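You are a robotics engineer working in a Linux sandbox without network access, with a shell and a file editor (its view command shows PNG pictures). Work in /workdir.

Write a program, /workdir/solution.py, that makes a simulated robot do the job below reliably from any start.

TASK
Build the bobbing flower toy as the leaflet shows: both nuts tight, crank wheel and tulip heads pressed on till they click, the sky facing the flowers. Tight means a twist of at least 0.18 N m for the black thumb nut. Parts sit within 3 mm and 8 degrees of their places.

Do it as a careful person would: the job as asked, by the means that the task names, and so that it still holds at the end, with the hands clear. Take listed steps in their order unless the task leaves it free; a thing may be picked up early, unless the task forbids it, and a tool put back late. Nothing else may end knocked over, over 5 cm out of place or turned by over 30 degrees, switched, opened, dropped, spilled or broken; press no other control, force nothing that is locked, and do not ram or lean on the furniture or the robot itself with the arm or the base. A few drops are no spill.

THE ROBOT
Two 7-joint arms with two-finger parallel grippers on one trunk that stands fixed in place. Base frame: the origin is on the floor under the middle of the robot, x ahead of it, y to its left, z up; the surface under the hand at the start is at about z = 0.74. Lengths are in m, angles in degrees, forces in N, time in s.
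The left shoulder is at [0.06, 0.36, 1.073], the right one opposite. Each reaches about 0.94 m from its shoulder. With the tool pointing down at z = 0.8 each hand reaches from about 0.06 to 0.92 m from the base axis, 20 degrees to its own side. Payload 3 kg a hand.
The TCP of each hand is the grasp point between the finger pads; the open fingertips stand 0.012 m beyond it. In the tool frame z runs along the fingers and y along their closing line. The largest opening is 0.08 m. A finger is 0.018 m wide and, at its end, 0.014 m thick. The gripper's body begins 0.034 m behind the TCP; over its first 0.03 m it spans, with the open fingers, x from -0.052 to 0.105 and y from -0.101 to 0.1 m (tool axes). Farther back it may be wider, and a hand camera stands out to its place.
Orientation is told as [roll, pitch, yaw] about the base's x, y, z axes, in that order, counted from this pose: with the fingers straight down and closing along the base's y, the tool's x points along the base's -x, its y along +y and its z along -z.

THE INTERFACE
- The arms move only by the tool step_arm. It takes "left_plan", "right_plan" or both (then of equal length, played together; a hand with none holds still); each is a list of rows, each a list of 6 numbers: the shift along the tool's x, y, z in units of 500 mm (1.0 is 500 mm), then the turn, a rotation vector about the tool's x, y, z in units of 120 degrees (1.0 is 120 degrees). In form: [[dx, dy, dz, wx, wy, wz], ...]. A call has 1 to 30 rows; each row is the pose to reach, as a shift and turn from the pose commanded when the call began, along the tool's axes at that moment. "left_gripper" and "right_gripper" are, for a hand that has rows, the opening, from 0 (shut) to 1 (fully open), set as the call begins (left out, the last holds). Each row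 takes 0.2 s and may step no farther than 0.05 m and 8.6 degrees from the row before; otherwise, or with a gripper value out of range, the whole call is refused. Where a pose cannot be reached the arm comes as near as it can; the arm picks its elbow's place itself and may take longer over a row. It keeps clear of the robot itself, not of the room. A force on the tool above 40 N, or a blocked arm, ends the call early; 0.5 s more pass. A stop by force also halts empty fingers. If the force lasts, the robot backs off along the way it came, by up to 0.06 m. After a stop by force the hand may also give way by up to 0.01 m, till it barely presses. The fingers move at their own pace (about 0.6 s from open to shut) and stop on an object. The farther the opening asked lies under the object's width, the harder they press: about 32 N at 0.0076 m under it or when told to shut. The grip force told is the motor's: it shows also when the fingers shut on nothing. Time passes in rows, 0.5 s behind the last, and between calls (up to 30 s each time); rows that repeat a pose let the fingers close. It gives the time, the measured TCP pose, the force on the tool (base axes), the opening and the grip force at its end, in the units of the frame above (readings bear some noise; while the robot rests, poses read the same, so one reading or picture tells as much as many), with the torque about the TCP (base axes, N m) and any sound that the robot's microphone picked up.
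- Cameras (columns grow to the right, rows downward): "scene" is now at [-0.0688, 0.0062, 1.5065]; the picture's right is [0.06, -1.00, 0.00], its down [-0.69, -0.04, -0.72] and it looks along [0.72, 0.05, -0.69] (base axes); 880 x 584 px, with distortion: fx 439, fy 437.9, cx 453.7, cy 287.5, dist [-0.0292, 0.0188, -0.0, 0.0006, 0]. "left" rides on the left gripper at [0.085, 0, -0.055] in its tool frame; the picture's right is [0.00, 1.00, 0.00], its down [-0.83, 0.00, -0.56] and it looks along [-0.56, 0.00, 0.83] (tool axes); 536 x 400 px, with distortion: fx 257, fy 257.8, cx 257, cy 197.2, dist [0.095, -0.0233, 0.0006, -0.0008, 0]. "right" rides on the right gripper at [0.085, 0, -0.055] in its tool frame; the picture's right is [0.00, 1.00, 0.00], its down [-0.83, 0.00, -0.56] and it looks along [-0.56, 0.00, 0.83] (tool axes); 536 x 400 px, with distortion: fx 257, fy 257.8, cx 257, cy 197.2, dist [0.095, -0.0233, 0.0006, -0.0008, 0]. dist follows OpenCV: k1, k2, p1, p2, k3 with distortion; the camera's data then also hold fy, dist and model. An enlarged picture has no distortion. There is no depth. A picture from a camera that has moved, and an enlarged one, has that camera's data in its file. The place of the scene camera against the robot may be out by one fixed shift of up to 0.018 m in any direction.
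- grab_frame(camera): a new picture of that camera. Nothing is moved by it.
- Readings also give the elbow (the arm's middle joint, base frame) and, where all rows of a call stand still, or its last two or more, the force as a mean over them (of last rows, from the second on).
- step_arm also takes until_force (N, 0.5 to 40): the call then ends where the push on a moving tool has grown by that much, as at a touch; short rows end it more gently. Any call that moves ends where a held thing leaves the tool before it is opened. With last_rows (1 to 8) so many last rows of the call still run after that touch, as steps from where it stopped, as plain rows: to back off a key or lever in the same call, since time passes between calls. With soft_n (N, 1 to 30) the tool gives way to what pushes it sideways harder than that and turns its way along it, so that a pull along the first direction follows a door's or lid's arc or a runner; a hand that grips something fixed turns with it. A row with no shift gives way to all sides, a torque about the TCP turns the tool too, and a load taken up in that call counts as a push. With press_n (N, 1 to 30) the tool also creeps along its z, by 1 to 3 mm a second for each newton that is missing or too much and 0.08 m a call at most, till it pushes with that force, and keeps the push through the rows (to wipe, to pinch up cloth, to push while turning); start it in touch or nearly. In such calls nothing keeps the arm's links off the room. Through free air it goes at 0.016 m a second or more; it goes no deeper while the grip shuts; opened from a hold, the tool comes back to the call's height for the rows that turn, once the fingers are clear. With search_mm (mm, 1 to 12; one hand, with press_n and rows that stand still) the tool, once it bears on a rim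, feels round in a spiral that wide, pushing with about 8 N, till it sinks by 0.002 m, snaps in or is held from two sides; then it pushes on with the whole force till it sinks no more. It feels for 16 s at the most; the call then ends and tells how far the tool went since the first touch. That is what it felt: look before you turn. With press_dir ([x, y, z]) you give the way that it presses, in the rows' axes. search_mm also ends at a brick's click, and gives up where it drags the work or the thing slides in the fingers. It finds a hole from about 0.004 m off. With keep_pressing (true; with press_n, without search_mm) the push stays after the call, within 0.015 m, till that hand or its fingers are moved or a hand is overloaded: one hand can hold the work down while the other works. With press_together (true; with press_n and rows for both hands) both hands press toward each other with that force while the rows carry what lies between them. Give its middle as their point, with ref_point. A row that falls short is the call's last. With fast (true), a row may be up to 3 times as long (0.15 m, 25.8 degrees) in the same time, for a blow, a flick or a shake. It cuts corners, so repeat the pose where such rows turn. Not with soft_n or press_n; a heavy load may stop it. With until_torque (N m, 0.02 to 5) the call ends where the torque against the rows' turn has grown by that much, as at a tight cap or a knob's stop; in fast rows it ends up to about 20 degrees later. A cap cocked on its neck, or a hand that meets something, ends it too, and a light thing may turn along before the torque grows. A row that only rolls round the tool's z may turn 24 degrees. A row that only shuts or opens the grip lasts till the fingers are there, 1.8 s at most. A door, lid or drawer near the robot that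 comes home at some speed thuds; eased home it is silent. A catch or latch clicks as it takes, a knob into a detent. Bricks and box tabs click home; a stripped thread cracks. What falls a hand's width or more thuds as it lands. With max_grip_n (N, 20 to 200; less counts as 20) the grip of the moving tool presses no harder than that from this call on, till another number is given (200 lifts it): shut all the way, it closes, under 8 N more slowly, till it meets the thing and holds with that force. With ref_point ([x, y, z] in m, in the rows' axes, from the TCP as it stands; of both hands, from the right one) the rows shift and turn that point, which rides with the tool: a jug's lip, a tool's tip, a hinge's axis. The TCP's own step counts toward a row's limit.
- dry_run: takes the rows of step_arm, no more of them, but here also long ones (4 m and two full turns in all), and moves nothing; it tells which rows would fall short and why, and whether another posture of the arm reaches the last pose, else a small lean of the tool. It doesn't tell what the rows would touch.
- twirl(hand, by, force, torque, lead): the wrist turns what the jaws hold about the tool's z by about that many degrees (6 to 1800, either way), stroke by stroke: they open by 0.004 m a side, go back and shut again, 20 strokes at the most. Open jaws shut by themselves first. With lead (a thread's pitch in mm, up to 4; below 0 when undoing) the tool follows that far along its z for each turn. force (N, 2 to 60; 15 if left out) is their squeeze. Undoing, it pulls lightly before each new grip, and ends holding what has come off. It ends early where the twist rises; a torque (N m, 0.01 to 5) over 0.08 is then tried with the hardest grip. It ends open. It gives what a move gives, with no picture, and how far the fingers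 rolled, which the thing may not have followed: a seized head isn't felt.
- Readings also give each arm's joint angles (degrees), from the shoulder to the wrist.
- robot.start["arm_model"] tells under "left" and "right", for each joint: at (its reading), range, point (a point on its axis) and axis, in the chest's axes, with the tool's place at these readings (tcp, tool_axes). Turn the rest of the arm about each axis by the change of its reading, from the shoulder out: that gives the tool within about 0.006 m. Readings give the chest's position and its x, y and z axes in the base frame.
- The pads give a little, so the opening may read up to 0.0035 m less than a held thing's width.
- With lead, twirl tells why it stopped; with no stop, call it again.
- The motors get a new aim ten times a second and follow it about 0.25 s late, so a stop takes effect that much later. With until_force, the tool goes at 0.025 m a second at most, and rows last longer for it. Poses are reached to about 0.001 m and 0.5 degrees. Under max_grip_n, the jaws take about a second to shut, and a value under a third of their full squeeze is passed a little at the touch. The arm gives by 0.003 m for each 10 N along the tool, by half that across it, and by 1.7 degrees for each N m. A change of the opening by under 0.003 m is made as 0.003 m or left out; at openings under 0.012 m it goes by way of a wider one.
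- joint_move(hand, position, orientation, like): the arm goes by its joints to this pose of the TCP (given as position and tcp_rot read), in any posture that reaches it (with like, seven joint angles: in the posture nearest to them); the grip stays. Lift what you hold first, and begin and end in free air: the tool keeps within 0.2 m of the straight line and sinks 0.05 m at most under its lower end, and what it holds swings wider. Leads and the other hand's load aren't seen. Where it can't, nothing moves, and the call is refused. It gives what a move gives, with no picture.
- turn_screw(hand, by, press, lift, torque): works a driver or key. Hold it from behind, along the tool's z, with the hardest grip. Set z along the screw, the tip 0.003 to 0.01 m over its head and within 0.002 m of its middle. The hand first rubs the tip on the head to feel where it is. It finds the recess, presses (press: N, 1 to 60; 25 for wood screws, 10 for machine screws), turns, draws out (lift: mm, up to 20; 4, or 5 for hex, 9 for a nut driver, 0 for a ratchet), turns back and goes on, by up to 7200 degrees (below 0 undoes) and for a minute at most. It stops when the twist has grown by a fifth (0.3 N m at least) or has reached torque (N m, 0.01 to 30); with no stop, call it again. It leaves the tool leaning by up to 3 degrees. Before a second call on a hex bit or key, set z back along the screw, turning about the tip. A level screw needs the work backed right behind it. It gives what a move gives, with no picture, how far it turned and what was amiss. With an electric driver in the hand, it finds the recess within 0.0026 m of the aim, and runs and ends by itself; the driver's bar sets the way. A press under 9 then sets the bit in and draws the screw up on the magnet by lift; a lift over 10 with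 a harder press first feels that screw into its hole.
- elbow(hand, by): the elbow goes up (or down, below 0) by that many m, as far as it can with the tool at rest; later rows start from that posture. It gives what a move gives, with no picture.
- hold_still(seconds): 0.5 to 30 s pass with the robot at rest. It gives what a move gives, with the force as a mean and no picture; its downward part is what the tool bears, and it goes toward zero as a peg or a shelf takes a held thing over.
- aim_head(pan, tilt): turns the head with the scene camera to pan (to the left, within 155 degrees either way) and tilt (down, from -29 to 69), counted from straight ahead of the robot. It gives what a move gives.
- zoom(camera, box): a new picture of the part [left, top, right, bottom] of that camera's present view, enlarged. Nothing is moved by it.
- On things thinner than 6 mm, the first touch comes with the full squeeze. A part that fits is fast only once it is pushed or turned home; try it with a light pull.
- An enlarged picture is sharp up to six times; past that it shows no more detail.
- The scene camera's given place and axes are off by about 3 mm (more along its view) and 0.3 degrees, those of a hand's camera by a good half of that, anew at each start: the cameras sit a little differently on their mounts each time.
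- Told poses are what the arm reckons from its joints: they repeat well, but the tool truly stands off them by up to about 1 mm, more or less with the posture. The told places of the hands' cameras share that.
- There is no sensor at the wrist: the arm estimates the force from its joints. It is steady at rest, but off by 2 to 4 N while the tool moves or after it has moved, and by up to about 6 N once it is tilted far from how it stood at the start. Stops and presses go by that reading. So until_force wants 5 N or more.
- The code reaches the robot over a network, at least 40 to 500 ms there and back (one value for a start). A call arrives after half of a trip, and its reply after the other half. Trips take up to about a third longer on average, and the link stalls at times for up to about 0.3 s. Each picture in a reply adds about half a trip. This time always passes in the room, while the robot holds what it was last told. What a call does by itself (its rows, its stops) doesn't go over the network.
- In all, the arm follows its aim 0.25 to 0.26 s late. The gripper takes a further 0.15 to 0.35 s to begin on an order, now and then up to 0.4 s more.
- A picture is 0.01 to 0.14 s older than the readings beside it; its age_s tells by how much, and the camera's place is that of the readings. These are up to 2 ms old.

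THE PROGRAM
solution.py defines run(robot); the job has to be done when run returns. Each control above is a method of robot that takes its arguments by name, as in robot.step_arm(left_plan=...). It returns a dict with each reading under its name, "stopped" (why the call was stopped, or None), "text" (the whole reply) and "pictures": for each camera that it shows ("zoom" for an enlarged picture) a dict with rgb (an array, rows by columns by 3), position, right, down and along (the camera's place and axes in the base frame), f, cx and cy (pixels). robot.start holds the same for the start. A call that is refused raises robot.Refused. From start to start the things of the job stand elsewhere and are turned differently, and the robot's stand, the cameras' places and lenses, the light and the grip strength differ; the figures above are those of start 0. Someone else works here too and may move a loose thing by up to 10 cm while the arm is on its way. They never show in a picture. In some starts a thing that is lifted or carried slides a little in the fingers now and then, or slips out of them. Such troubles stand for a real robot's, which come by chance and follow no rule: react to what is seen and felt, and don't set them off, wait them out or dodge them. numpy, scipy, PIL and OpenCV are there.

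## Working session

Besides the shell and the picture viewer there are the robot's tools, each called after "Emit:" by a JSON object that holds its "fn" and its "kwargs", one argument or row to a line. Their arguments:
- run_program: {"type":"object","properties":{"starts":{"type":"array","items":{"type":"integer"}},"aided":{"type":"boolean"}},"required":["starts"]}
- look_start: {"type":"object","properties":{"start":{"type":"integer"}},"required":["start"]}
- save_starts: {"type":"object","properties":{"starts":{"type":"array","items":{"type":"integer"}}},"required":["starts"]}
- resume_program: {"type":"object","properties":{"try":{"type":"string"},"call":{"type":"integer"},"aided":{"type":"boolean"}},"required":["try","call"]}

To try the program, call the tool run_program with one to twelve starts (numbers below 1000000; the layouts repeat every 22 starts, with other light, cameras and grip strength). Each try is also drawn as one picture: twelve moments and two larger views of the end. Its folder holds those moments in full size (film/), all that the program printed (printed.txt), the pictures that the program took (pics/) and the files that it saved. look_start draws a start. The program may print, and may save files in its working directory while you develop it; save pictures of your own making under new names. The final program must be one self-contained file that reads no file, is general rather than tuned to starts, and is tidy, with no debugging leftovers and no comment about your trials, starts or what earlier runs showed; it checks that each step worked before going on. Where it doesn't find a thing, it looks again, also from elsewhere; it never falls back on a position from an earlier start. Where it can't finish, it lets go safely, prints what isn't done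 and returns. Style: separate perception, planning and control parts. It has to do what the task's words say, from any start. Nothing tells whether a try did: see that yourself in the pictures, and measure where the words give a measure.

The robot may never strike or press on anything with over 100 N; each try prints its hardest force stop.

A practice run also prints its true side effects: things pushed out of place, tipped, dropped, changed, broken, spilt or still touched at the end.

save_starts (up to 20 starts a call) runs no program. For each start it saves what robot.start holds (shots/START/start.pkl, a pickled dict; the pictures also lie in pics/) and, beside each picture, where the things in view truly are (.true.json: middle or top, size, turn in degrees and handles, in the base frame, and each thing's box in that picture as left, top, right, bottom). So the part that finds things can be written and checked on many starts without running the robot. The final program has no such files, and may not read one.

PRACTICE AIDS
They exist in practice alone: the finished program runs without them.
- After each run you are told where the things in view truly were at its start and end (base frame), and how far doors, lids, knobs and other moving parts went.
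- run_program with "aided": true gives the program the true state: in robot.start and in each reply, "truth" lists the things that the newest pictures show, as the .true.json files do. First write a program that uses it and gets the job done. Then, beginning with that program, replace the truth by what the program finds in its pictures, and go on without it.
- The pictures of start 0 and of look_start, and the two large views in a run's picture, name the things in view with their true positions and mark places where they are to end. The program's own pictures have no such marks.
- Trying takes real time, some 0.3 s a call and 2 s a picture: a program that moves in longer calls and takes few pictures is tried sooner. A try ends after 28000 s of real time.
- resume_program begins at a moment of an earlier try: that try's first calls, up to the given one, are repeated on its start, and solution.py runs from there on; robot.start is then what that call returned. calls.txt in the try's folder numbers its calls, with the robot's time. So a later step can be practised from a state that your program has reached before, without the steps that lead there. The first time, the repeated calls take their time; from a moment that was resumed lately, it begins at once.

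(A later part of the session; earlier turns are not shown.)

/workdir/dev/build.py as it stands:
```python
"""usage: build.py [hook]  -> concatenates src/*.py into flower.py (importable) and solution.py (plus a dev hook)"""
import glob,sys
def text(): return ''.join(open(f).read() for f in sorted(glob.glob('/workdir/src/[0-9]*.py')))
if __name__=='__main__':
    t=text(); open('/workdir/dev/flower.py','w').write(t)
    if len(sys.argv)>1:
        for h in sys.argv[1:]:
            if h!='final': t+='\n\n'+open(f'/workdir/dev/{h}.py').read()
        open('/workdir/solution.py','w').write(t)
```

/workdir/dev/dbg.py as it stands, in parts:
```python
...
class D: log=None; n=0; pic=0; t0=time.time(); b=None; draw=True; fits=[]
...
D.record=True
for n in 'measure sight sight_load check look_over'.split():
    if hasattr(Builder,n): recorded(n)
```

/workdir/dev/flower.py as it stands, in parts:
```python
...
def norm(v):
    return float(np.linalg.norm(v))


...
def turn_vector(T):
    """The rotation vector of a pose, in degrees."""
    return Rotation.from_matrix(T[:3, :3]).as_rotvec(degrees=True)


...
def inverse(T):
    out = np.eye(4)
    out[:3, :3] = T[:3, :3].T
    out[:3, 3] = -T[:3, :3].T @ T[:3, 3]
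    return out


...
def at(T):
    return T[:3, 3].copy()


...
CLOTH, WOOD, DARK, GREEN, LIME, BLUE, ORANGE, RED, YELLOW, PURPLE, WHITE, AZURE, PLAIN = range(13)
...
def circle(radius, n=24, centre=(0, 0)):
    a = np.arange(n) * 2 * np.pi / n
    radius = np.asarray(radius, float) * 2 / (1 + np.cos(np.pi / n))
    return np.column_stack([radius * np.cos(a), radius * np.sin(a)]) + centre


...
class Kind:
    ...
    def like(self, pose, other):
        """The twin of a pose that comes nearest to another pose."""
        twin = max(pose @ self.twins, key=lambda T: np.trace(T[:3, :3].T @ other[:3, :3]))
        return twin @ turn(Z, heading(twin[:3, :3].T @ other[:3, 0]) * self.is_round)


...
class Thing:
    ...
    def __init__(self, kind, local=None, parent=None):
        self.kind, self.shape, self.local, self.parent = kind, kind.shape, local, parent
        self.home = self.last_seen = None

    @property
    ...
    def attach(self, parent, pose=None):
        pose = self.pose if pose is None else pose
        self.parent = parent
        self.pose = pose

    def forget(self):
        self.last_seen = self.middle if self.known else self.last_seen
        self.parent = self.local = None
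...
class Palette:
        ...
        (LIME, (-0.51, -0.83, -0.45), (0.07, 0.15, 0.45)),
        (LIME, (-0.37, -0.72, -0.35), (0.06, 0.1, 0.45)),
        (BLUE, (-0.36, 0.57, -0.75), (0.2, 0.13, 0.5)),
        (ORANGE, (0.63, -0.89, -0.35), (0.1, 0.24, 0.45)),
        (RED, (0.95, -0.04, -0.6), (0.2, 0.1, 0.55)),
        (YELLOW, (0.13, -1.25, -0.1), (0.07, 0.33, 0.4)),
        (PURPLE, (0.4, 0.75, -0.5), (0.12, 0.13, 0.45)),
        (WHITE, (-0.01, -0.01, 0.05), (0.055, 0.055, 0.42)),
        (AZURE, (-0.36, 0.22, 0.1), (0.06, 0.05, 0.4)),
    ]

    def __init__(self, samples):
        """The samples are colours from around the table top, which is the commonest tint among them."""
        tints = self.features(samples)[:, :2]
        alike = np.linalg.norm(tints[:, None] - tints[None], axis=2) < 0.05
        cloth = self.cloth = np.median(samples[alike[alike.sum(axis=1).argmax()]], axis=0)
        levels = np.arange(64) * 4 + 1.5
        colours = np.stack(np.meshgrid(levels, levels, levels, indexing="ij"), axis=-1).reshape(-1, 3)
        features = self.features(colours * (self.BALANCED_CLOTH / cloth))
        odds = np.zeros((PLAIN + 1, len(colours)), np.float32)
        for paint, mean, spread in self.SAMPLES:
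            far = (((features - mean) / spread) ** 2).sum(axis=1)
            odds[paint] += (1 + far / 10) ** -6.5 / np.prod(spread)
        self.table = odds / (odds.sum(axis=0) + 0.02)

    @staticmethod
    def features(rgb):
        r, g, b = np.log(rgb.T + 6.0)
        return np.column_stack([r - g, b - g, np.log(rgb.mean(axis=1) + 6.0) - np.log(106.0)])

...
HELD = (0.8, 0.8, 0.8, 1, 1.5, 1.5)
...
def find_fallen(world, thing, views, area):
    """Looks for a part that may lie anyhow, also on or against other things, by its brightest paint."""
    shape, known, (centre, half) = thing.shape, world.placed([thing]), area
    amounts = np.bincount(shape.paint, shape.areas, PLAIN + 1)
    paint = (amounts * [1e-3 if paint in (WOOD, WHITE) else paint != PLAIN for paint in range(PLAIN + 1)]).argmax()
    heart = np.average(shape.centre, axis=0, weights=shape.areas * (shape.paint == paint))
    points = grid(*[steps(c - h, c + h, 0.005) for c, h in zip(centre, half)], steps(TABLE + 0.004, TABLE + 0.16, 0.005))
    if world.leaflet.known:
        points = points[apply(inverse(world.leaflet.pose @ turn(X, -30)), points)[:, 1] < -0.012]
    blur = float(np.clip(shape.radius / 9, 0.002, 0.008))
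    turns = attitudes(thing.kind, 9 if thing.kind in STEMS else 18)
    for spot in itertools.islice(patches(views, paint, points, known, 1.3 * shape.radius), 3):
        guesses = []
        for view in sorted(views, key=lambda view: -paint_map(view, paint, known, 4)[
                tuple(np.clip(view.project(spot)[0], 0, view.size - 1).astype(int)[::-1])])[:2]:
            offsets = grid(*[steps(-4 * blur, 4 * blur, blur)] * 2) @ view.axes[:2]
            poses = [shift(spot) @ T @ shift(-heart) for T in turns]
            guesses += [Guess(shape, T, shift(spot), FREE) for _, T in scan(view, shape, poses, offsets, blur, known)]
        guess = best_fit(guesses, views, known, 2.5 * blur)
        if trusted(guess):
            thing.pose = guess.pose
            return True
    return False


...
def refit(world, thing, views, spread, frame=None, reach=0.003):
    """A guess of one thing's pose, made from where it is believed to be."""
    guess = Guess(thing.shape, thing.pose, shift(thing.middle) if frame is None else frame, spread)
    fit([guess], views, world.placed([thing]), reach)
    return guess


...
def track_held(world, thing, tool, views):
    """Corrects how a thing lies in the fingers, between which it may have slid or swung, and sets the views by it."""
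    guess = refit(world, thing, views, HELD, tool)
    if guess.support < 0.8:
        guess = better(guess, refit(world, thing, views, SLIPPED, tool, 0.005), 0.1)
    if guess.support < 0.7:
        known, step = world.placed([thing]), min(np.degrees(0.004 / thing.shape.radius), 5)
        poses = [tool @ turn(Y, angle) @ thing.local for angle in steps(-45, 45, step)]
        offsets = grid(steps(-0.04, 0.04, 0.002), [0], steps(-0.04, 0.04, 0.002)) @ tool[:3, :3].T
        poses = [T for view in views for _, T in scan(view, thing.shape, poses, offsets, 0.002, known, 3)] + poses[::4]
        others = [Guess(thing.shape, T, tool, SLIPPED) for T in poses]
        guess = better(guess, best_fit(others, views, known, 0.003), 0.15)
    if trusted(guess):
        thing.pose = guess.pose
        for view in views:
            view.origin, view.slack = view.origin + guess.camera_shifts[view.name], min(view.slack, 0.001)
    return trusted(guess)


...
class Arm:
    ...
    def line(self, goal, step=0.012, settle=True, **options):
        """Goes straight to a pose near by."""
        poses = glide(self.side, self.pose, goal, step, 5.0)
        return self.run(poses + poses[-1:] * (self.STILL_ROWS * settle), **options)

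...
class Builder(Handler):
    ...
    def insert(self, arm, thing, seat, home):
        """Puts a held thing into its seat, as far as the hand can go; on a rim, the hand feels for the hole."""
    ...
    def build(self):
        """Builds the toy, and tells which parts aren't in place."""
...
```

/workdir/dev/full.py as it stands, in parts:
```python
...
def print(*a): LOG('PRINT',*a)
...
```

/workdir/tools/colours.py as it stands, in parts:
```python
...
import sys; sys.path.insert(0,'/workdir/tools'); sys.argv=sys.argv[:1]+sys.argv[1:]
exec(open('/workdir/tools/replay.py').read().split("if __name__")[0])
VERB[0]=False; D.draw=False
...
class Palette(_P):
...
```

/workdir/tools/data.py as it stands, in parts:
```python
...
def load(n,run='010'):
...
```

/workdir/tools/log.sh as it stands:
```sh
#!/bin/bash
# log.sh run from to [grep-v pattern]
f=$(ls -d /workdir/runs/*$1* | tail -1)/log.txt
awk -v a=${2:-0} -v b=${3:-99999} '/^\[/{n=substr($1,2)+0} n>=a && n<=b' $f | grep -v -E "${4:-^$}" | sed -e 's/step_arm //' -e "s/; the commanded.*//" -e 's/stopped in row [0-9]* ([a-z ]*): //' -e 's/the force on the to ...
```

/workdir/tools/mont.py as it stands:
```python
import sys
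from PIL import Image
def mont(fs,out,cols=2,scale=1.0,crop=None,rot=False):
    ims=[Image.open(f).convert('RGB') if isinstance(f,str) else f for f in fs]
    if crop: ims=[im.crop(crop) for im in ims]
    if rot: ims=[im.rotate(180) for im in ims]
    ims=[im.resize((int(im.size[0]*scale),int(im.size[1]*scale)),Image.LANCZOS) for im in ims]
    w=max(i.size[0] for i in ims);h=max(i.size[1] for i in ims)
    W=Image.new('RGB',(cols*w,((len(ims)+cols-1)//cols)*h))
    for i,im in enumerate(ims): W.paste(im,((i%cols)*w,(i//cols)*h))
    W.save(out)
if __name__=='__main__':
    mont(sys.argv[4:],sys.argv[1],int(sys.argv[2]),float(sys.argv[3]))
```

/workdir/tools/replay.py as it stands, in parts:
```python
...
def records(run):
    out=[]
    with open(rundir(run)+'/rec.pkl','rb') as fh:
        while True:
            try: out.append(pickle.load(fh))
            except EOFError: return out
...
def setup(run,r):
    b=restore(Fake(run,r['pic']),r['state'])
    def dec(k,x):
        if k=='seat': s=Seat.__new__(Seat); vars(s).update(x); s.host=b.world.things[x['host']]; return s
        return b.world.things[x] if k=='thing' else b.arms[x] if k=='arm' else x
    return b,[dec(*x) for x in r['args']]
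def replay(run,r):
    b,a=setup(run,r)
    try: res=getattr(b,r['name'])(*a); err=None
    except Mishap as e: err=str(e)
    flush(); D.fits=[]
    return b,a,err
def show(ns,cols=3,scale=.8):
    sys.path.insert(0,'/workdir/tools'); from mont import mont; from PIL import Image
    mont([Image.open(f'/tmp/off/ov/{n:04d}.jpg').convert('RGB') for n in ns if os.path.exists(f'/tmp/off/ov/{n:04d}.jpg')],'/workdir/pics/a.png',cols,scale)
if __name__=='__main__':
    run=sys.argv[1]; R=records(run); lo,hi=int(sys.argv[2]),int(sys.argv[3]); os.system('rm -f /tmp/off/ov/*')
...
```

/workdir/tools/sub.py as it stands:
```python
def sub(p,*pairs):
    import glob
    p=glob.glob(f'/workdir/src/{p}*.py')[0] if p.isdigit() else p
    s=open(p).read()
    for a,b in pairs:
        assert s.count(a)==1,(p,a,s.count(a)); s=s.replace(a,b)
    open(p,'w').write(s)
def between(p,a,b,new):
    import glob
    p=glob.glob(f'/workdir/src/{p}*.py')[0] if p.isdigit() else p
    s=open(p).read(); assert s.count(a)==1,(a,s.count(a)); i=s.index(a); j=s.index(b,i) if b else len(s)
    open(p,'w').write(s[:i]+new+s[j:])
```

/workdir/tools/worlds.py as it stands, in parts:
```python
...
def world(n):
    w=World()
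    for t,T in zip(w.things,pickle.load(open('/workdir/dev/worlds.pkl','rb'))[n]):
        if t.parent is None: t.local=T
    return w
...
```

```bash
cd /workdir && export OMP_NUM_THREADS=1; python tools/colours.py /workdir/dev/lab_a.pkl 042_start201 042_start204 2>&1 | tail -3
cat > tools/colplot.py <<'EOF'
import sys,pickle,numpy as np,cv2
sys.path.insert(0,'/workdir/dev'); import flower as F
rows=[r for f in ('a','b') for r in pickle.load(open(f'/workdir/dev/lab_{f}.pkl','rb'))]
names='CLOTH WOOD DARK GREEN LIME BLUE ORANGE RED YELLOW PURPLE WHITE AZURE'.split()
def panel(pts,cols,title,means):
    im=np.full((400,400,3),255,'u1')
    def P(a,b): return int((a+1.1)/2.6*400),int((1.1-b)/3.0*400)
    for g in np.arange(-2,2,.5):
        cv2.line(im,P(g,-2),P(g,2),(220,220,220) if g else (150,150,150)); cv2.line(im,P(-2,g),P(2,g),(220,220,220) if g else (150,150,150))
    for (a,b,_),c in zip(pts,cols): cv2.circle(im,P(a,b),1,tuple(int(x) for x in c),-1)
    for p,m,s in F.Palette.SAMPLES: cv2.ellipse(im,P(m[0],m[1]),(int(2*s[0]/2.6*400),int(2*s[1]/3*400)),0,0,360,(255,0,0) if p==means else (0,0,0))
    cv2.putText(im,title,(5,15),0,.5,(0,0,0)); return im
ims=[]
for p in range(11):
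    sel=[r for r in rows if r[3]==p or (p==0 and r[2]=='table')]
    if p==0: sel=[r for r in rows if r[2]=='table']
    elif p not in(2,): sel=[r for r in sel if r[6]]
    if not sel: continue
    rgb=np.vstack([r[4]*(F.Palette.BALANCED_CLOTH/r[5]) for r in sel]); k=np.random.permutation(len(rgb))[:6000]; rgb=rgb[k]
    ims.append(panel(F.Palette.features(rgb),np.clip(rgb*1.2,0,255),f'{names[p]} {len(sel)}',p))
while len(ims)%4: ims.append(ims[0]*0)
cv2.imwrite('/workdir/pics/a.png',np.vstack([np.hstack(ims[i:i+4]) for i in range(0,len(ims),4)])[...,::-1])
EOF
python tools/colplot.py
```

```text
(no output)
```

View /workdir/pics/a.png

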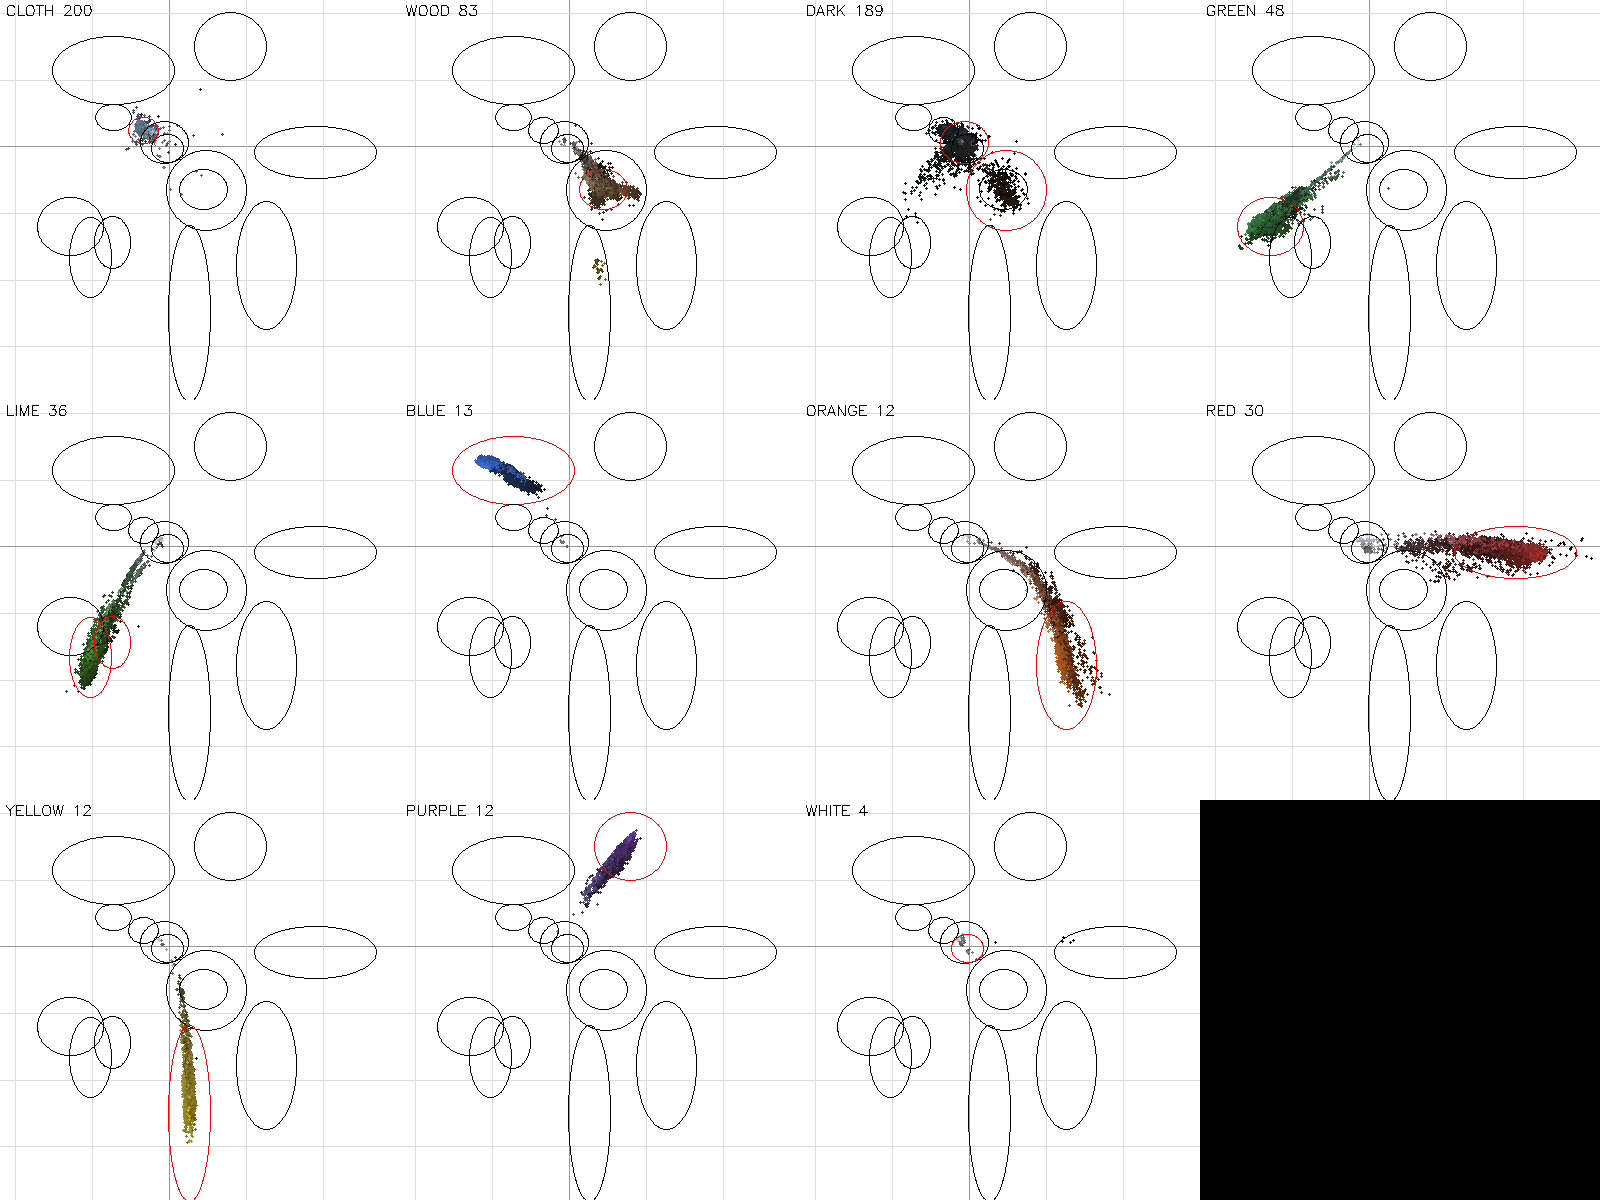

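```bash
cd /workdir && cat > tools/bench.py <<'EOF'
"in-hand fits of recorded runs, from the grip-time pose: bench.py out run..."
import sys; sys.path.insert(0,'/workdir/tools')
exec(open('/workdir/tools/replay.py').read().split("if __name__")[0])
VERB[0]=False; D.draw=False
_P=Palette; cache={}
class Palette(_P):
    def __new__(c,s):
        k=tuple(np.round(s[0],1))
        if k not in cache: cache[k]=_P(s)
        return cache[k]
fits=[]; _f=fit
def fit(g,v,*a,**k):
    _f(g,v,*a,**k); fits.append(g)
out=open(sys.argv[1],'w')
for run in sys.argv[2:]:
    first={}
    for r in records(run):
        b,a=setup(run,r); T=b.world.things
        for k in list(first):
            if T[k[0]].parent is not b.arms[k[1]]: del first[k]
        if r['name'] not in('sight_load','measure'): continue
        arm=a[0]; t=arm.load; L=first.setdefault((T.index(t),arm.side),t.local); t.local=t.settled=L
        del fits[:]; err=''
        try: getattr(b,r['name'])(*a)
        except Mishap as e: err=str(e)
        c=t.kind.like(t.local,L)@inverse(L); s=[g[0].support for g in fits if g[0].shape is t.shape]
        sup=fits[-1][0].support if r['name']=='measure' else max(s)
        print(run[-3:],r['n'],r['name'][:4],t.kind.name.replace(' ','_'),f'{sup:.2f}',len(s),*(at(c)*1000).round(1),*turn_vector(c).round(1),f"{fits[-1][-1].support:.2f}",err.replace(' ','_') or '-',file=out,flush=True)
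EOF
cat > tools/bench.sh <<'EOF'
#!/bin/bash
cd /workdir; export OMP_NUM_THREADS=1; python dev/build.py >/dev/null
python tools/bench.py /tmp/b1.txt 042_start201 & python tools/bench.py /tmp/b2.txt 042_start202 & wait; python tools/bench.py /tmp/b3.txt 042_start203
cat /tmp/b1.txt /tmp/b2.txt /tmp/b3.txt > /tmp/bench_$1.txt
python - $1 <<'PY'
import sys,numpy as np,collections
R=[l.split() for l in open(f'/tmp/bench_{sys.argv[1]}.txt')]; G=collections.defaultdict(list)
for r in R: G[r[3].split('_')[-1] if 'stem' in r[3] else r[3],r[2]].append([float(x) for x in r[4:13]])
for k,v in sorted(G.items()):
    v=np.array(v); d=np.linalg.norm(v[:,2:5],axis=1); a=np.linalg.norm(v[:,5:8],axis=1)
    print(f'{k[0]:14s}{k[1]} n{len(v):3d} sup {v[:,0].mean():.2f} min {v[:,0].min():.2f} d {d.mean():.1f} max {d.max():.1f} ang {a.mean():.1f} max {a.max():.1f} host {v[:,8].mean():.2f}')
PY
EOF
chmod +x tools/bench.sh; time tools/bench.sh old
```

```text
camshaft      meas n  3 sup 0.76 min 0.60 d 0.5 max 0.6 ang 1.4 max 1.9 host 0.81
camshaft      sigh n  3 sup 0.79 min 0.77 d 0.5 max 0.6 ang 0.8 max 1.9 host 0.78
crank_wheel   meas n  4 sup 0.79 min 0.71 d 0.4 max 0.6 ang 0.5 max 0.7 host 0.73
crank_wheel   sigh n  7 sup 0.99 min 0.97 d 0.4 max 0.8 ang 0.3 max 0.5 host 0.99
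deck          meas n  3 sup 0.91 min 0.83 d 0.5 max 0.7 ang 0.5 max 0.6 host 0.82
deck          sigh n  3 sup 0.84 min 0.77 d 0.6 max 0.7 ang 0.4 max 0.4 host 0.84
leaf_pair     meas n 29 sup 0.82 min 0.73 d 0.6 max 1.5 ang 2.7 max 14.0 host 0.96
leaf_pair     sigh n 20 sup 0.85 min 0.66 d 1.1 max 3.7 ang 4.1 max 9.9 host 0.80
nut           meas n  6 sup 0.74 min 0.70 d 0.6 max 0.9 ang 0.4 max 0.7 host 0.90
nut           sigh n  6 sup 0.86 min 0.60 d 0.5 max 0.8 ang 0.5 max 0.7 host 0.86
purple_tulip  meas n  3 sup 0.86 min 0.83 d 0.7 max 1.0 ang 0.8 max 1.3 host 0.91
purple_tulip  sigh n  3 sup 0.78 min 0.70 d 0.6 max 1.1 ang 0.9 max 1.8 host 0.67
red_tulip     meas n  3 sup 0.86 min 0.83 d 0.9 max 1.1 ang 0.7 max 1.1 host 0.85
red_tulip     sigh n  3 sup 0.82 min 0.81 d 0.3 max 0.4 ang 0.7 max 0.8 host 0.82
stem          meas n  9 sup 0.97 min 0.94 d 1.0 max 1.5 ang 0.9 max 1.7 host 0.87
stem          sigh n  9 sup 0.96 min 0.91 d 0.5 max 0.8 ang 0.4 max 0.8 host 0.96
toadstool     sigh n  3 sup 0.81 min 0.76 d 1.4 max 2.4 ang 15.3 max 29.0 host 0.79
wall          meas n 10 sup 0.92 min 0.87 d 0.8 max 1.1 ang 0.9 max 1.4 host 0.81
wall          sigh n  7 sup 0.89 min 0.76 d 0.6 max 1.6 ang 0.7 max 1.5 host 0.88
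yellow_tulip  meas n  7 sup 0.81 min 0.76 d 0.9 max 1.3 ang 0.8 max 1.2 host 0.88
yellow_tulip  sigh n  9 sup 0.77 min 0.70 d 4.9 max 10.8 ang 7.2 max 13.7 host 0.61
real	0m51.040s
user	1m7.929s
sys	0m3.809s
```

```bash
cd /workdir && python - <<'EOF'
import sys; sys.path.insert(0,'tools')
from sub import *
sub('30',("""        (AZURE, (-0.36, 0.22, 0.1), (0.06, 0.05, 0.4)),
    ]
""","""        (AZURE, (-0.36, 0.22, 0.1), (0.06, 0.05, 0.4)),
    ]
    GLOSSY = (GREEN, LIME, ORANGE, RED, YELLOW, PURPLE)
    SHEENS = ((0.5, 0.2), (1.4, 0.1))   # how much white light may lie over a glossy paint, and how often
"""),
("""        for paint, mean, spread in self.SAMPLES:
            far = (((features - mean) / spread) ** 2).sum(axis=1)
            odds[paint] += (1 + far / 10) ** -6.5 / np.prod(spread)
        self.table = odds / (odds.sum(axis=0) + 0.02)
""","""        for paint, *sample in self.SAMPLES:
            for mean, spread, weight in self.variants(paint, *sample):
                far = (((features - mean) / spread) ** 2).sum(axis=1)
                odds[paint] += weight * (1 + far / 10) ** -6.5 / np.prod(spread)
        self.table = odds / (odds.sum(axis=0) + 0.02)

    def variants(self, paint, mean, spread):
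        yield mean, spread, 1
        tint = np.exp([mean[0], 0, mean[1]])
        for sheen, weight in self.SHEENS * (paint in self.GLOSSY):
            r, g, b = np.log(tint / tint.mean() + sheen)
            yield (r - g, b - g, mean[2] - 0.1), (0.04 + abs(r - g) / 8, 0.04 + abs(b - g) / 8, 0.5), weight
"""))
sub('25',("""        self.home = self.last_seen = None
""","""        self.home = self.last_seen = self.settled = None
"""),("""        self.pose = pose

    def forget""","""        self.pose = pose
        self.settled = self.local

    def forget"""))
sub('35',("""    guess = refit(world, thing, views, HELD, tool)
    if guess""","""    thing.local = thing.settled
    guess = unmoved = refit(world, thing, views, HELD, tool)
    if guess"""),("""        thing.pose = guess.pose
        for view in views:""","""        thing.pose = guess.pose
        thing.settled = thing.settled if guess is unmoved else thing.local
        for view in views:"""))
EOF
tools/bench.sh new
```

```text
camshaft      meas n  3 sup 0.84 min 0.72 d 0.6 max 0.8 ang 1.4 max 1.9 host 0.81
camshaft      sigh n  3 sup 0.90 min 0.86 d 0.5 max 0.6 ang 0.8 max 1.7 host 0.90
crank_wheel   meas n  4 sup 0.85 min 0.77 d 0.4 max 0.7 ang 0.4 max 0.7 host 0.72
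crank_wheel   sigh n  7 sup 0.99 min 0.98 d 0.4 max 0.8 ang 0.3 max 0.5 host 0.99
deck          meas n  3 sup 0.92 min 0.85 d 0.5 max 0.7 ang 0.5 max 0.6 host 0.82
deck          sigh n  3 sup 0.86 min 0.78 d 0.6 max 0.7 ang 0.3 max 0.5 host 0.86
leaf_pair     meas n 29 sup 0.90 min 0.81 d 0.7 max 1.5 ang 2.7 max 14.1 host 0.96
leaf_pair     sigh n 20 sup 0.91 min 0.82 d 0.7 max 1.3 ang 2.8 max 9.9 host 0.91
nut           meas n  6 sup 0.74 min 0.66 d 0.6 max 0.9 ang 0.4 max 0.8 host 0.93
nut           sigh n  6 sup 0.87 min 0.63 d 0.5 max 0.8 ang 0.5 max 0.7 host 0.86
purple_tulip  meas n  3 sup 0.84 min 0.81 d 0.7 max 1.1 ang 0.7 max 1.2 host 0.92
purple_tulip  sigh n  3 sup 0.84 min 0.80 d 0.6 max 1.1 ang 0.5 max 0.6 host 0.84
red_tulip     meas n  3 sup 0.86 min 0.83 d 0.8 max 1.1 ang 0.7 max 1.0 host 0.84
red_tulip     sigh n  3 sup 0.83 min 0.81 d 0.3 max 0.3 ang 0.8 max 0.9 host 0.83
stem          meas n  9 sup 0.96 min 0.91 d 1.0 max 1.6 ang 0.9 max 1.7 host 0.87
stem          sigh n  9 sup 0.98 min 0.94 d 0.5 max 0.8 ang 0.4 max 0.8 host 0.98
toadstool     sigh n  3 sup 0.81 min 0.76 d 1.6 max 2.5 ang 20.1 max 29.9 host 0.81
wall          meas n 10 sup 0.92 min 0.86 d 0.8 max 1.2 ang 0.9 max 1.5 host 0.81
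wall          sigh n  7 sup 0.89 min 0.78 d 0.6 max 1.6 ang 0.7 max 1.5 host 0.88
yellow_tulip  meas n  7 sup 0.87 min 0.83 d 0.9 max 1.5 ang 0.9 max 1.3 host 0.91
yellow_tulip  sigh n  9 sup 0.86 min 0.77 d 0.5 max 0.7 ang 0.6 max 1.3 host 0.86
```

```bash
cd /workdir && grep -E "leaf|toad" /tmp/bench_new.txt | awk '{a=sqrt($10^2+$11^2+$12^2); if (a>3) print}'; W=200 tools/log.sh 042_start201 610 666 "fit.*s0\.[0-6]" | cut -c1-190 | head -90
```

```text
201 447 sigh leaf_pair 1.00 1 0.7 -0.1 -1.0 0.1 -5.6 -0.0 1.00 -
201 449 sigh leaf_pair 0.89 1 0.7 -0.2 -1.0 -0.0 -5.4 0.0 0.89 -
201 453 meas leaf_pair 0.92 2 0.3 -0.2 -0.6 0.1 -8.0 -0.0 1.00 -
201 663 sigh toadstool 0.85 10 1.3 -0.1 -2.1 -0.2 29.0 -3.1 0.84 -
202 478 sigh leaf_pair 0.89 1 0.1 -0.1 1.2 -0.5 -3.9 -8.9 0.89 -
202 480 sigh leaf_pair 0.87 1 -0.1 -0.2 1.3 -0.5 -4.0 -8.7 0.87 -
202 483 meas leaf_pair 0.88 2 0.7 0.0 0.3 -2.9 0.0 -13.0 0.96 -
202 486 meas leaf_pair 0.86 3 0.6 0.0 0.5 -2.8 -0.2 -12.8 0.96 -
202 495 sigh leaf_pair 0.89 1 -0.0 -0.1 1.3 -0.4 -3.8 -9.1 0.89 -
202 498 meas leaf_pair 0.94 3 1.5 -0.0 -0.2 -3.8 -0.1 -13.6 0.97 -
202 682 sigh toadstool 0.76 10 1.3 -0.3 -1.5 -0.1 29.9 -0.2 0.76 -
[610] fit [610] grp s0.97 n135 d[ 0.4 -0.4 0.2 -3.2 -1.4 0. ] {scene: [0.7, 0.6, -0.2]}
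[610] fit [610] grp s0.94 n129 d[ 0.4 -1.3 -1.8 -2.9 -1.3 0. ] {scene: [2.3, 0.6, 1.8]}
[610] fit [610] leaf pair s0.93 n173 d[ 0.2 0.1 -0.3 0.8 0.2 0.9] {scene: [-0.2, 0.4, 0.3]}
[610] fit [610] leaf pair s0.94 n172 d[ 0.2 0.1 -0.3 0.7 0.5 -29. ] {scene: [-0.2, 0.4, 0.3]}
[610] fit [610] leaf pair s0.95 n174 d[ 0.2 0.1 -0.3 0.8 -0.1 30.8] {scene: [-0.2, 0.4, 0.3]}
[610] straighten leaf pair
[611] fit [611] grp s0.91 n91 d[ 0.1 0.3 1.5 1.5 -0.1 -0. ] {scene: [-0.5, 0.3, -1.5]}
[611] fit [611] grp s0.95 n94 d[ 0.3 -0.4 -0.3 2.3 -0. -0. ] {scene: [0.7, 0.5, 0.3]}
[611] fit [611] leaf pair s0.93 n133 d[-0.1 -0.1 -0.3 0. -0.2 -1.2] {scene: [0.1, 0.3, 0.3]}
[611] fit [611] leaf pair s0.93 n133 d[ -0.1 -0.1 -0.3 0.1 -0.2 -31.2] {scene: [0.1, 0.3, 0.3]}
[611] slide medium stem
[611] grips_on medium stem
[611] -> grips_on 
 pick left [725.5 74.1 946.7] yaw -122 lean 14>-115 open 56 back [ 6. 12. 53.] cost 0.0 in-part [ 0. 0. 128.]
 place left [725.5 74.1 946.7] yaw -63 lean 16>-56 open 56 back [-9. 13. 53.] cost 0.0 in-part [ 0. 0. 128.] 0.3s
[612] left 19 {left_gripper: 0.7} [ 680.8 155.4 1001.7] yaw -108 lean 12>-116 F [-1.5 1.5 0.1] o 55.8 (J, [-6, 25, 25, 97, 2, 62, -92]) 
[613] left 8 {} [731.4 86.5 999.6] yaw -122 lean 14>-114 F [-2.2 1.7 1.8] o 55.8 
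[614] fit [614] grp s0.96 n92 d[ 0.4 -1.1 6. 2.7 -0. 0. ] {}
[614] fit [614] grp s0.96 n97 d[ 0.2 -0.7 0.3 2.7 0. 0. ] {}
[615] left 1 {} [728.8 83.6 989.8] yaw -123 lean 14>-113 F [-0.5 1.1 1.1] o 55.8 
[616] left 7 {until_force: 8} [724.6 74.2 947.4] yaw -123 lean 14>-113 F [-0.5 1.2 1.9] o 55.8 
[617] fit [617] grp s0.98 n100 d[-0. -1. 5.9 2.7 0. 0. ] {}
[617] fit [617] grp s0.99 n100 d[-0. -0.7 0.1 2.7 -0. 0. ] {}
[618] left 1 {left_gripper: 0.0} [724.6 74.3 947.2] yaw -123 lean 13>-114 F [-1.2 1.1 1.1] o 33.1 
[619] left 30 {} [725.9 74.6 947.4] yaw -78 lean 15>-71 F [-1.8 -0.1 1.1] o 33.0 (J, [6, 35, 19, 93, 2, 44, -59]) 
[620] left 12 {} [725.2 73.7 946.9] yaw -63 lean 16>-56 F [-1.1 0.8 2.7] o 33.0 
[620] withdraw left
[621] left 1 {left_gripper: 0.7} [725.1 73.7 946.7] yaw -63 lean 16>-56 F [-0.9 1. 0.8] o 56.0 
[622] left 10 {} [716.9 86.5 999.5] yaw -63 lean 16>-56 F [-1.9 0.2 -0.2] o 56.0 
[623] fit [623] grp s0.98 n97 d[ 0.1 -1.1 6. 2.7 0.7 -0. ] {}
[623] fit [623] grp s0.97 n97 d[-0. -0.9 0.3 2.8 0.6 -0. ] {}
[624] left 18 {left_gripper: 1.0} [447.8 475.5 999.3] yaw -31 lean 3>-61 F [-0.9 0.2 0.6] o 80.0 (J, [-16, -19, -2, 151, 3, 48, -50]) 
[625] left 8 {} [399.8 550.1 999.8] yaw -25 lean 0>128 F [ 0.6 -0.9 0.4] o 80.0 
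[626] fit [626] grp s0.95 n102 d[ 0.1 0.6 1.7 1.8 0.3 -0. ] {scene: [-1.0, 0.3, -1.7]}
[626] fit [626] grp s0.97 n106 d[ 0.2 -0.1 -0.4 2.2 0.5 -0. ] {scene: [0.2, 0.3, 0.4]}
[626] fit [626] leaf pair s0.98 n173 d[-0.2 -0. -0.3 0.1 0.1 -0.8] {scene: [-0.1, 0.3, 0.3]}
[626] fit [626] leaf pair s0.97 n172 d[ -0.2 -0. -0.3 0.1 0.1 -30.6] {scene: [-0.1, 0.3, 0.3]}
[626] fit [626] leaf pair s0.98 n174 d[-0.2 -0. -0.3 0.2 0.1 29.2] {scene: [-0.0, 0.3, 0.3]}
[626] straighten leaf pair
[627] fit [627] grp s0.96 n123 d[ 0.1 0.7 2.8 -2.6 -1.3 0. ] {scene: [-1.2, 0.2, -2.8]}
[627] fit [627] grp s0.96 n126 d[ 0.2 -0. 0.6 -2.4 -1.3 0. ] {scene: [0.1, 0.3, -0.6]}
[627] fit [627] leaf pair s0.91 n168 d[-0.2 -0.1 0.1 -0.4 0.4 -0.3] {scene: [-0.3, 0.3, -0.1]}
[627] fit [627] leaf pair s0.90 n167 d[ -0.2 -0.1 0.1 -0.5 0.3 -30.3] {scene: [-0.3, 0.3, -0.1]}
[627] fit [627] leaf pair s0.90 n167 d[-0.2 -0.1 0.1 -0.2 0.5 29.7] {scene: [-0.3, 0.3, -0.1]}
[627] slide long stem
[627] grips_on long stem
[627] -> grips_on 
 pick left [732.4 24.5 971.4] yaw -63 lean 3>-159 open 56 back [ 3. 1. 55.] cost 0.0 in-part [ 0. -0. 152.]
 place left [732.4 24.5 971.4] yaw -93 lean 3>-159 open 56 back [ 3. 1. 55.] cost 0.0 in-part [ 0. -0. 152.] 0.1s
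[628] left 18 {left_gripper: 0.7} [ 655.4 150.3 1028.7] yaw -54 lean 2>-160 F [-1.4 0.6 0.9] o 56.0 (J, [4, 18, 17, 102, -4, 63, -32]) 
[629] left 10 {} [ 734.2 26.2 1025.7] yaw -63 lean 3>-155 F [-1.3 -0.3 0.4] o 56.0 
[630] fit [630] grp s0.75 n93 d[ 0.7 -1.3 5.6 -2.2 -0.7 0. ] {}
[630] fit [630] grp s0.87 n90 d[ 0.5 -1.8 2.5 -2. -1.4 0. ] {}
[631] left 1 {} [ 732.4 25.9 1017.4] yaw -63 lean 3>-151 F [-0.6 -0.9 0.7] o 56.0 
[632] left 7 {until_force: 8} [730.1 24.2 973.5] yaw -63 lean 2>-156 F [-1. 0.5 0.2] o 56.0 
[633] fit [633] grp s0.86 n96 d[ 0.8 -1.8 8.6 -2.3 -1.6 0. ] {}
[633] fit [633] grp s0.81 n100 d[ 1. -2. 2.9 -2.3 -1.7 0. ] {}
[634] left 1 {left_gripper: 0.0} [730.1 24.2 973.5] yaw -63 lean 2>-156 F [-0.8 0.4 0.4] o 33.3 
[635] left 23 {} [732.3 24. 973. ] yaw -93 lean 2>-156 F [-1.6 0.4 4.6] o 33.3 (J, [11, 47, 24, 66, -16, 72, -60]) 
[635] withdraw left
[636] left 1 {left_gripper: 0.7} [732. 24.3 971.3] yaw -93 lean 2>-156 F [-1.1 0.4 1.1] o 56.3 
[637] left 10 {} [ 734.8 25.2 1026.8] yaw -93 lean 2>-156 F [-0.5 -1.1 -0.6] o 56.3 
[638] fit [638] grp s0.84 n86 d[-0.1 -1. 2.6 -2.1 -1.1 0. ] {}
[639] left 18 {left_gripper: 1.0} [ 478.7 425.4 1026.3] yaw -41 lean 1>-122 F [ 0. -1.1 0.9] o 80.0 (J, [-18, -18, 8, 145, 4, 54, -53]) 
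[640] left 10 {} [ 401. 549.6 1000.8] yaw -25 lean 0>110 F [0.3 0.2 0.9] o 80.0 
[641] fit [641] grp s0.94 n121 d[ 0.1 1. 2.6 -2.6 -1.4 0. ] {scene: [-1.7, 0.3, -2.6]}
[641] fit [641] grp s0.98 n122 d[ 0.2 -0. 0.6 -2.4 -1.4 0. ] {scene: [0.0, 0.4, -0.6]}
[641] fit [641] leaf pair s0.93 n174 d[-0.1 -0.2 0.1 -0.5 -0.1 1.9] {scene: [-0.4, 0.2, -0.1]}
[641] fit [641] leaf pair s0.92 n173 d[ -0.1 -0.2 0.1 -0.5 -0.3 -28.1] {scene: [-0.3, 0.2, -0.1]}
[641] fit [641] leaf pair s0.93 n174 d[-0.1 -0.2 0.1 -0.6 0. 31.9] {scene: [-0.3, 0.2, -0.1]}
[641] slide base
[641] grips_on base
[641] -> grips_on 
 pick right [719.2 -95.4 837.8] yaw 86 lean 15>87 open 78 back [ -1. -14. 53.] cost 0.0 in-part [118. 0. 98.]
 place right [ 725.4 -105.6 837.8] yaw 89 lean 15>90 open 78 back [ 0. -14. 53.] cost 0.0 in-part [118. -0. 98.] 0.7s
[642] right 19 {right_gripper: 0.971} [ 684.6 -155.5 999.2] yaw 80 lean 13>88 F [-0.3 -1.4 -1.3] o 80.0 (J, [9, 21, 7, 103, 13, 53, -72]) 
[643] right 10 {} [ 719. -109.9 891.9] yaw 86 lean 15>86 F [-0.2 -0.7 -1.1] o 80.0 
[645] right 2 {} [ 718.8 -106.2 880.4] yaw 86 lean 15>86 F [ 0. 0.3 -0.6] o 80.0 
[646] right 7 {until_force: 8} [719.4 -95.6 837.1] yaw 87 lean 15>88 F [ 0.9 0.4 -1.2] o 80.0 
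[647] fit [647] grp s0.74 n81 d[ 0. -0.4 0.2 0. -0.1 -0.1] {}
[648] right 1 {right_gripper: 0.0} [719.5 -95.4 837.2] yaw 87 lean 15>88 F [-1.3 -0.6 0.5] o 55.9 
[649] right 5 {} [ 725.1 -105.3 837.2] yaw 90 lean 15>91 F [-0.6 2.7 -0.7] o 55.9 
[649] withdraw right
[650] right 1 {right_gripper: 0.971} [ 725.1 -105.5 837.2] yaw 90 lean 15>91 F [-1.1 0. -0.7] o 77.9 
[651] right 10 {} [ 725.7 -120.2 890. ] yaw 90 lean 15>91 F [ 0.2 0.3 -1.2] o 77.9 
[652] fit [652] grp s0.73 n91 d[ 0.6 0.9 0.3 0.1 -0. -0.4] {}
[652] install toadstool
[652] misfit toadstool out 14.5 beside 325.3 askew 0.3
[652] plan toadstool
[652] -> plan 
```

```bash
cd /workdir && W=200 tools/log.sh 042_start201 652 664 "fit.*s0\.[0-5]" | cut -c1-190 | head -50; W=200 tools/log.sh 042_start203 535 552 "fit.*s0\.[0-5]" | cut -c1-190 | head -60; python - <<'EOF'
import sys,glob; sys.path.insert(0,'tools')
from mont import mont
fs=[]
for run,a,b in (('201',654,664),('202',670,683),('203',538,550)):
    fs+=[f for f in sorted(glob.glob(f'runs/042_start{run}/ov/*.jpg')) if a<=int(f[-8:-4])<=b][-3:]
mont(fs,'pics/a.png',3,.9)
EOF
```

```text
[652] fit [652] grp s0.69 n91 d[ 0.6 0.9 0.4 0.1 -0.1 -0.4] {}
[652] fit [652] grp s0.73 n91 d[ 0.6 0.9 0.3 0.1 -0. -0.4] {}
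[652] install toadstool
[652] misfit toadstool out 14.5 beside 325.3 askew 0.3
[652] plan toadstool
[652] -> plan 
 pick right [ 841.3 -183.7 793.9] yaw -105 lean 45>76 open 56 back [ -9. -38. 39.] cost 0.3 in-part [-0. -0. 34.]
 place right [680.4 99.1 780.8] yaw -166 lean 45>14 open 56 back [-38. -10. 39.] cost 1.1 in-part [ 0. 0. 34.] 4.5s
[652] take toadstool
[653] right 20 {right_gripper: 0.7} [ 789.5 -180.1 890.4] yaw -27 lean 33>79 F [ 0. 0.3 -1. ] o 55.9 (J, [9, 44, 0, 84, 42, 48, 8]) 
[654] right 18 {} [ 832.3 -221.4 832.8] yaw -105 lean 45>76 F [ 0.1 -0.8 -0.3] o 55.9 (J, [4, 57, -2, 71, 59, 53, 70]) 
[655] fit [655] grp s0.96 n195 d[-4.2 1. 0.3 -0.2 -0. -0.5] {}
[655] fit [655] toadstool s0.96 n95 d[-0.1 0.2 0. -0.4 0.2 0.4] {}
[656] right 2 {} [ 829.4 -212.8 824.8] yaw -105 lean 44>76 F [-1.2 0.8 -0.6] o 55.9 
[657] right 7 {until_force: 8} [ 837.9 -182.1 794.2] yaw -104 lean 44>76 F [-1.1 0. -1.8] o 55.9 
[658] fit [658] grp s0.94 n233 d[-0. -0.7 0.1 -0.1 -0. 0.1] {}
[658] fit [658] toadstool s0.84 n137 d[-0.1 0.1 0. -0.3 0.5 0.3] {}
[659] right 1 {right_gripper: 0.0} [ 837.9 -182.1 794.2] yaw -104 lean 44>76 F [-1.1 -0.2 -2. ] o 32.4 
[660] right 6 {} [ 838. -181.9 828.8] yaw -104 lean 44>76 F [-1. -0.7 -2.7] o 32.4 
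[660] carry
[661] right 26 {} [ 780.7 -79.9 1061.4] yaw 6 lean 39>54 F [-0.4 0.6 -1.5] o 32.4 (J, [16, 28, 4, 92, 38, 33, -14]) 
[662] right 17 {} [ 721.4 25.6 1059. ] yaw 116 lean 40>29 F [-0.2 0.6 -1.1] o 32.4 (J, [26, 25, 4, 102, -9, 13, -79]) 
[663] right 23 {} [680.6 99.3 849.5] yaw -166 lean 45>14 F [-0.7 -0.5 0.5] o 32.2 (J, [52, 50, -23, 90, -67, 3, -85]) 
[664] fit [664] toadstool s0.62 n126 d[-2. -0.1 0.3 0.2 11.4 -0.1] {}
[664] fit [664] toadstool s0.65 n119 d[-0.3 0.1 -0.8 0.2 -6.3 0.1] {}
[664] fit [664] toadstool s0.62 n114 d[-0.4 0. -1.4 -0.4 -1.6 0.1] {}
[664] fit [664] toadstool s0.67 n125 d[-1.6 0. 0.4 -0.2 1.4 0.6] {}
[664] fit [664] toadstool s0.69 n115 d[-1.5 -0.1 0.8 0.6 -7.9 0.1] {}
[664] fit [664] toadstool s0.81 n139 d[ 1.3 -0.1 -2.1 -1.5 13.9 -0.3] {}
[664] fit [664] toadstool s0.76 n140 d[ 1.4 -0. -2.1 -2. -5.2 -0.3] {}
[664] plan toadstool
[664] !! plan no hand can bring the toadstool to its place
[664] !! install no hand can bring the toadstool to its place
[664] PRINT Trouble: no hand can bring the toadstool to its place.
[664] recover
[664] survey
[535] fit [535] grp s0.96 n144 d[ 0. 1.1 3.2 -2.7 -0. 0. ] {scene: [-1.9, 0.2, -3.2]}
[535] fit [535] grp s0.96 n147 d[ 0.1 0.2 1.1 -2.3 0.1 0. ] {scene: [-0.4, 0.2, -1.1]}
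[535] fit [535] leaf pair s0.96 n154 d[-0.1 -0.3 0.5 -0.6 0.4 1.3] {scene: [-0.5, 0.2, -0.5]}
[535] fit [535] leaf pair s0.95 n154 d[ -0.1 -0.3 0.5 -0.6 0.2 -28.7] {scene: [-0.5, 0.2, -0.5]}
[535] fit [535] leaf pair s0.98 n152 d[-0.1 -0.2 0.5 -0.4 0.5 31.2] {scene: [-0.4, 0.2, -0.5]}
[535] slide base
[535] install toadstool
[535] misfit toadstool out 14.7 beside 326.1 askew 0.1
[535] plan toadstool
[535] -> plan 
 pick right [ 845.8 -159.5 793.5] yaw -107 lean 45>74 open 56 back [-11. -37. 39.] cost 0.3 in-part [ 0. 0. 34.]
 place right [695.5 130. 779.7] yaw -168 lean 45>12 open 56 back [-38. -8. 39.] cost 1.1 in-part [ 0. 0. 34.] 4.5s
[535] take toadstool
[536] right 23 {right_gripper: 0.7} [ 780.7 -241.3 1001.4] yaw -90 lean 40>74 F [-2.7 -0.4 0.2] o 56.0 (J, [0, 31, 4, 91, 46, 54, 66]) 
[537] right 13 {} [ 835.7 -196.9 831.9] yaw -107 lean 45>73 F [-3.2 -1.1 -0.5] o 56.0 
[538] fit [538] grp s0.98 n197 d[-1.8 0.3 0.3 -0.2 -0. -0.3] {}
[538] fit [538] toadstool s0.94 n101 d[ 0.1 0.1 0. -0.6 -0.6 -0.1] {}
[539] right 1 {} [ 835.1 -189.5 824.7] yaw -106 lean 44>73 F [-3.6 -1. -0.5] o 56.0 
[540] right 7 {until_force: 8} [ 844.2 -158.5 794.3] yaw -106 lean 44>73 F [-1.9 0.6 -0.2] o 56.0 
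[541] fit [541] grp s0.96 n229 d[-0.3 -0.8 0.1 -0.1 -0.1 0.1] {}
[541] fit [541] toadstool s0.86 n142 d[ 0.1 -0. 0. -0.5 -1. -0.7] {}
[542] right 4 {until_force: 8} [ 844.1 -159.5 793.2] yaw -106 lean 44>72 F [-1.5 0.4 0. ] o 56.0 
[543] right 1 {right_gripper: 0.0} [ 844.1 -159.5 793.1] yaw -106 lean 44>72 F [-1.5 0.4 0. ] o 32.0 
[544] right 6 {} [ 843.6 -159.4 828.3] yaw -106 lean 44>72 F [-2.4 0.4 -0.7] o 32.0 
[544] carry
[545] right 26 {} [ 789.1 -52.5 1059. ] yaw 4 lean 39>50 F [-1.8 -0.3 -1.2] o 32.0 (J, [9, 31, 15, 90, 24, 27, -2]) 
[546] right 17 {} [ 734.8 54.4 1058.1] yaw 114 lean 40>26 F [-1. -0.1 -0.7] o 32.0 (J, [20, 30, 13, 93, -26, 18, -64]) 
[547] right 23 {} [695.8 129.8 848.8] yaw -168 lean 45>12 F [-1. 0.5 -1. ] o 32.0 (J, [38, 52, -3, 82, -74, 16, -87]) 
[548] fit [548] toadstool s0.85 n117 d[-0.2 0. 0.2 0.1 1.3 0.2] {}
[549] right 6 {until_force: 8} [695.7 130. 848. ] yaw -168 lean 45>12 F [-1. 0.6 -1.2] o 32.0 STOP touch
[549] !! carry the right hand met something on its way
[549] !! install the right hand met something on its way
[549] PRINT Trouble: the right hand met something on its way.
[549] recover
[550] right 12 {until_force: 15} [696.1 130. 881.9] yaw -168 lean 45>12 F [-0.5 0.5 -1.6] o 32.0 
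[550] survey
[551] right 23 {} [ 510.1 -291.4 999.6] yaw 88 lean 17>12 F [-0.7 0.9 -1. ] o 32.0 (J, [8, -16, 1, 154, 3, 26, -82]) 
[552] right 16 {} [ 400.8 -549.3 1000.5] yaw 25 lean 0>-2 F [-0.1 2.7 -1. ] o 32.0 (J, [-20, -22, -9, 153, -5, 49, -50]) 
```

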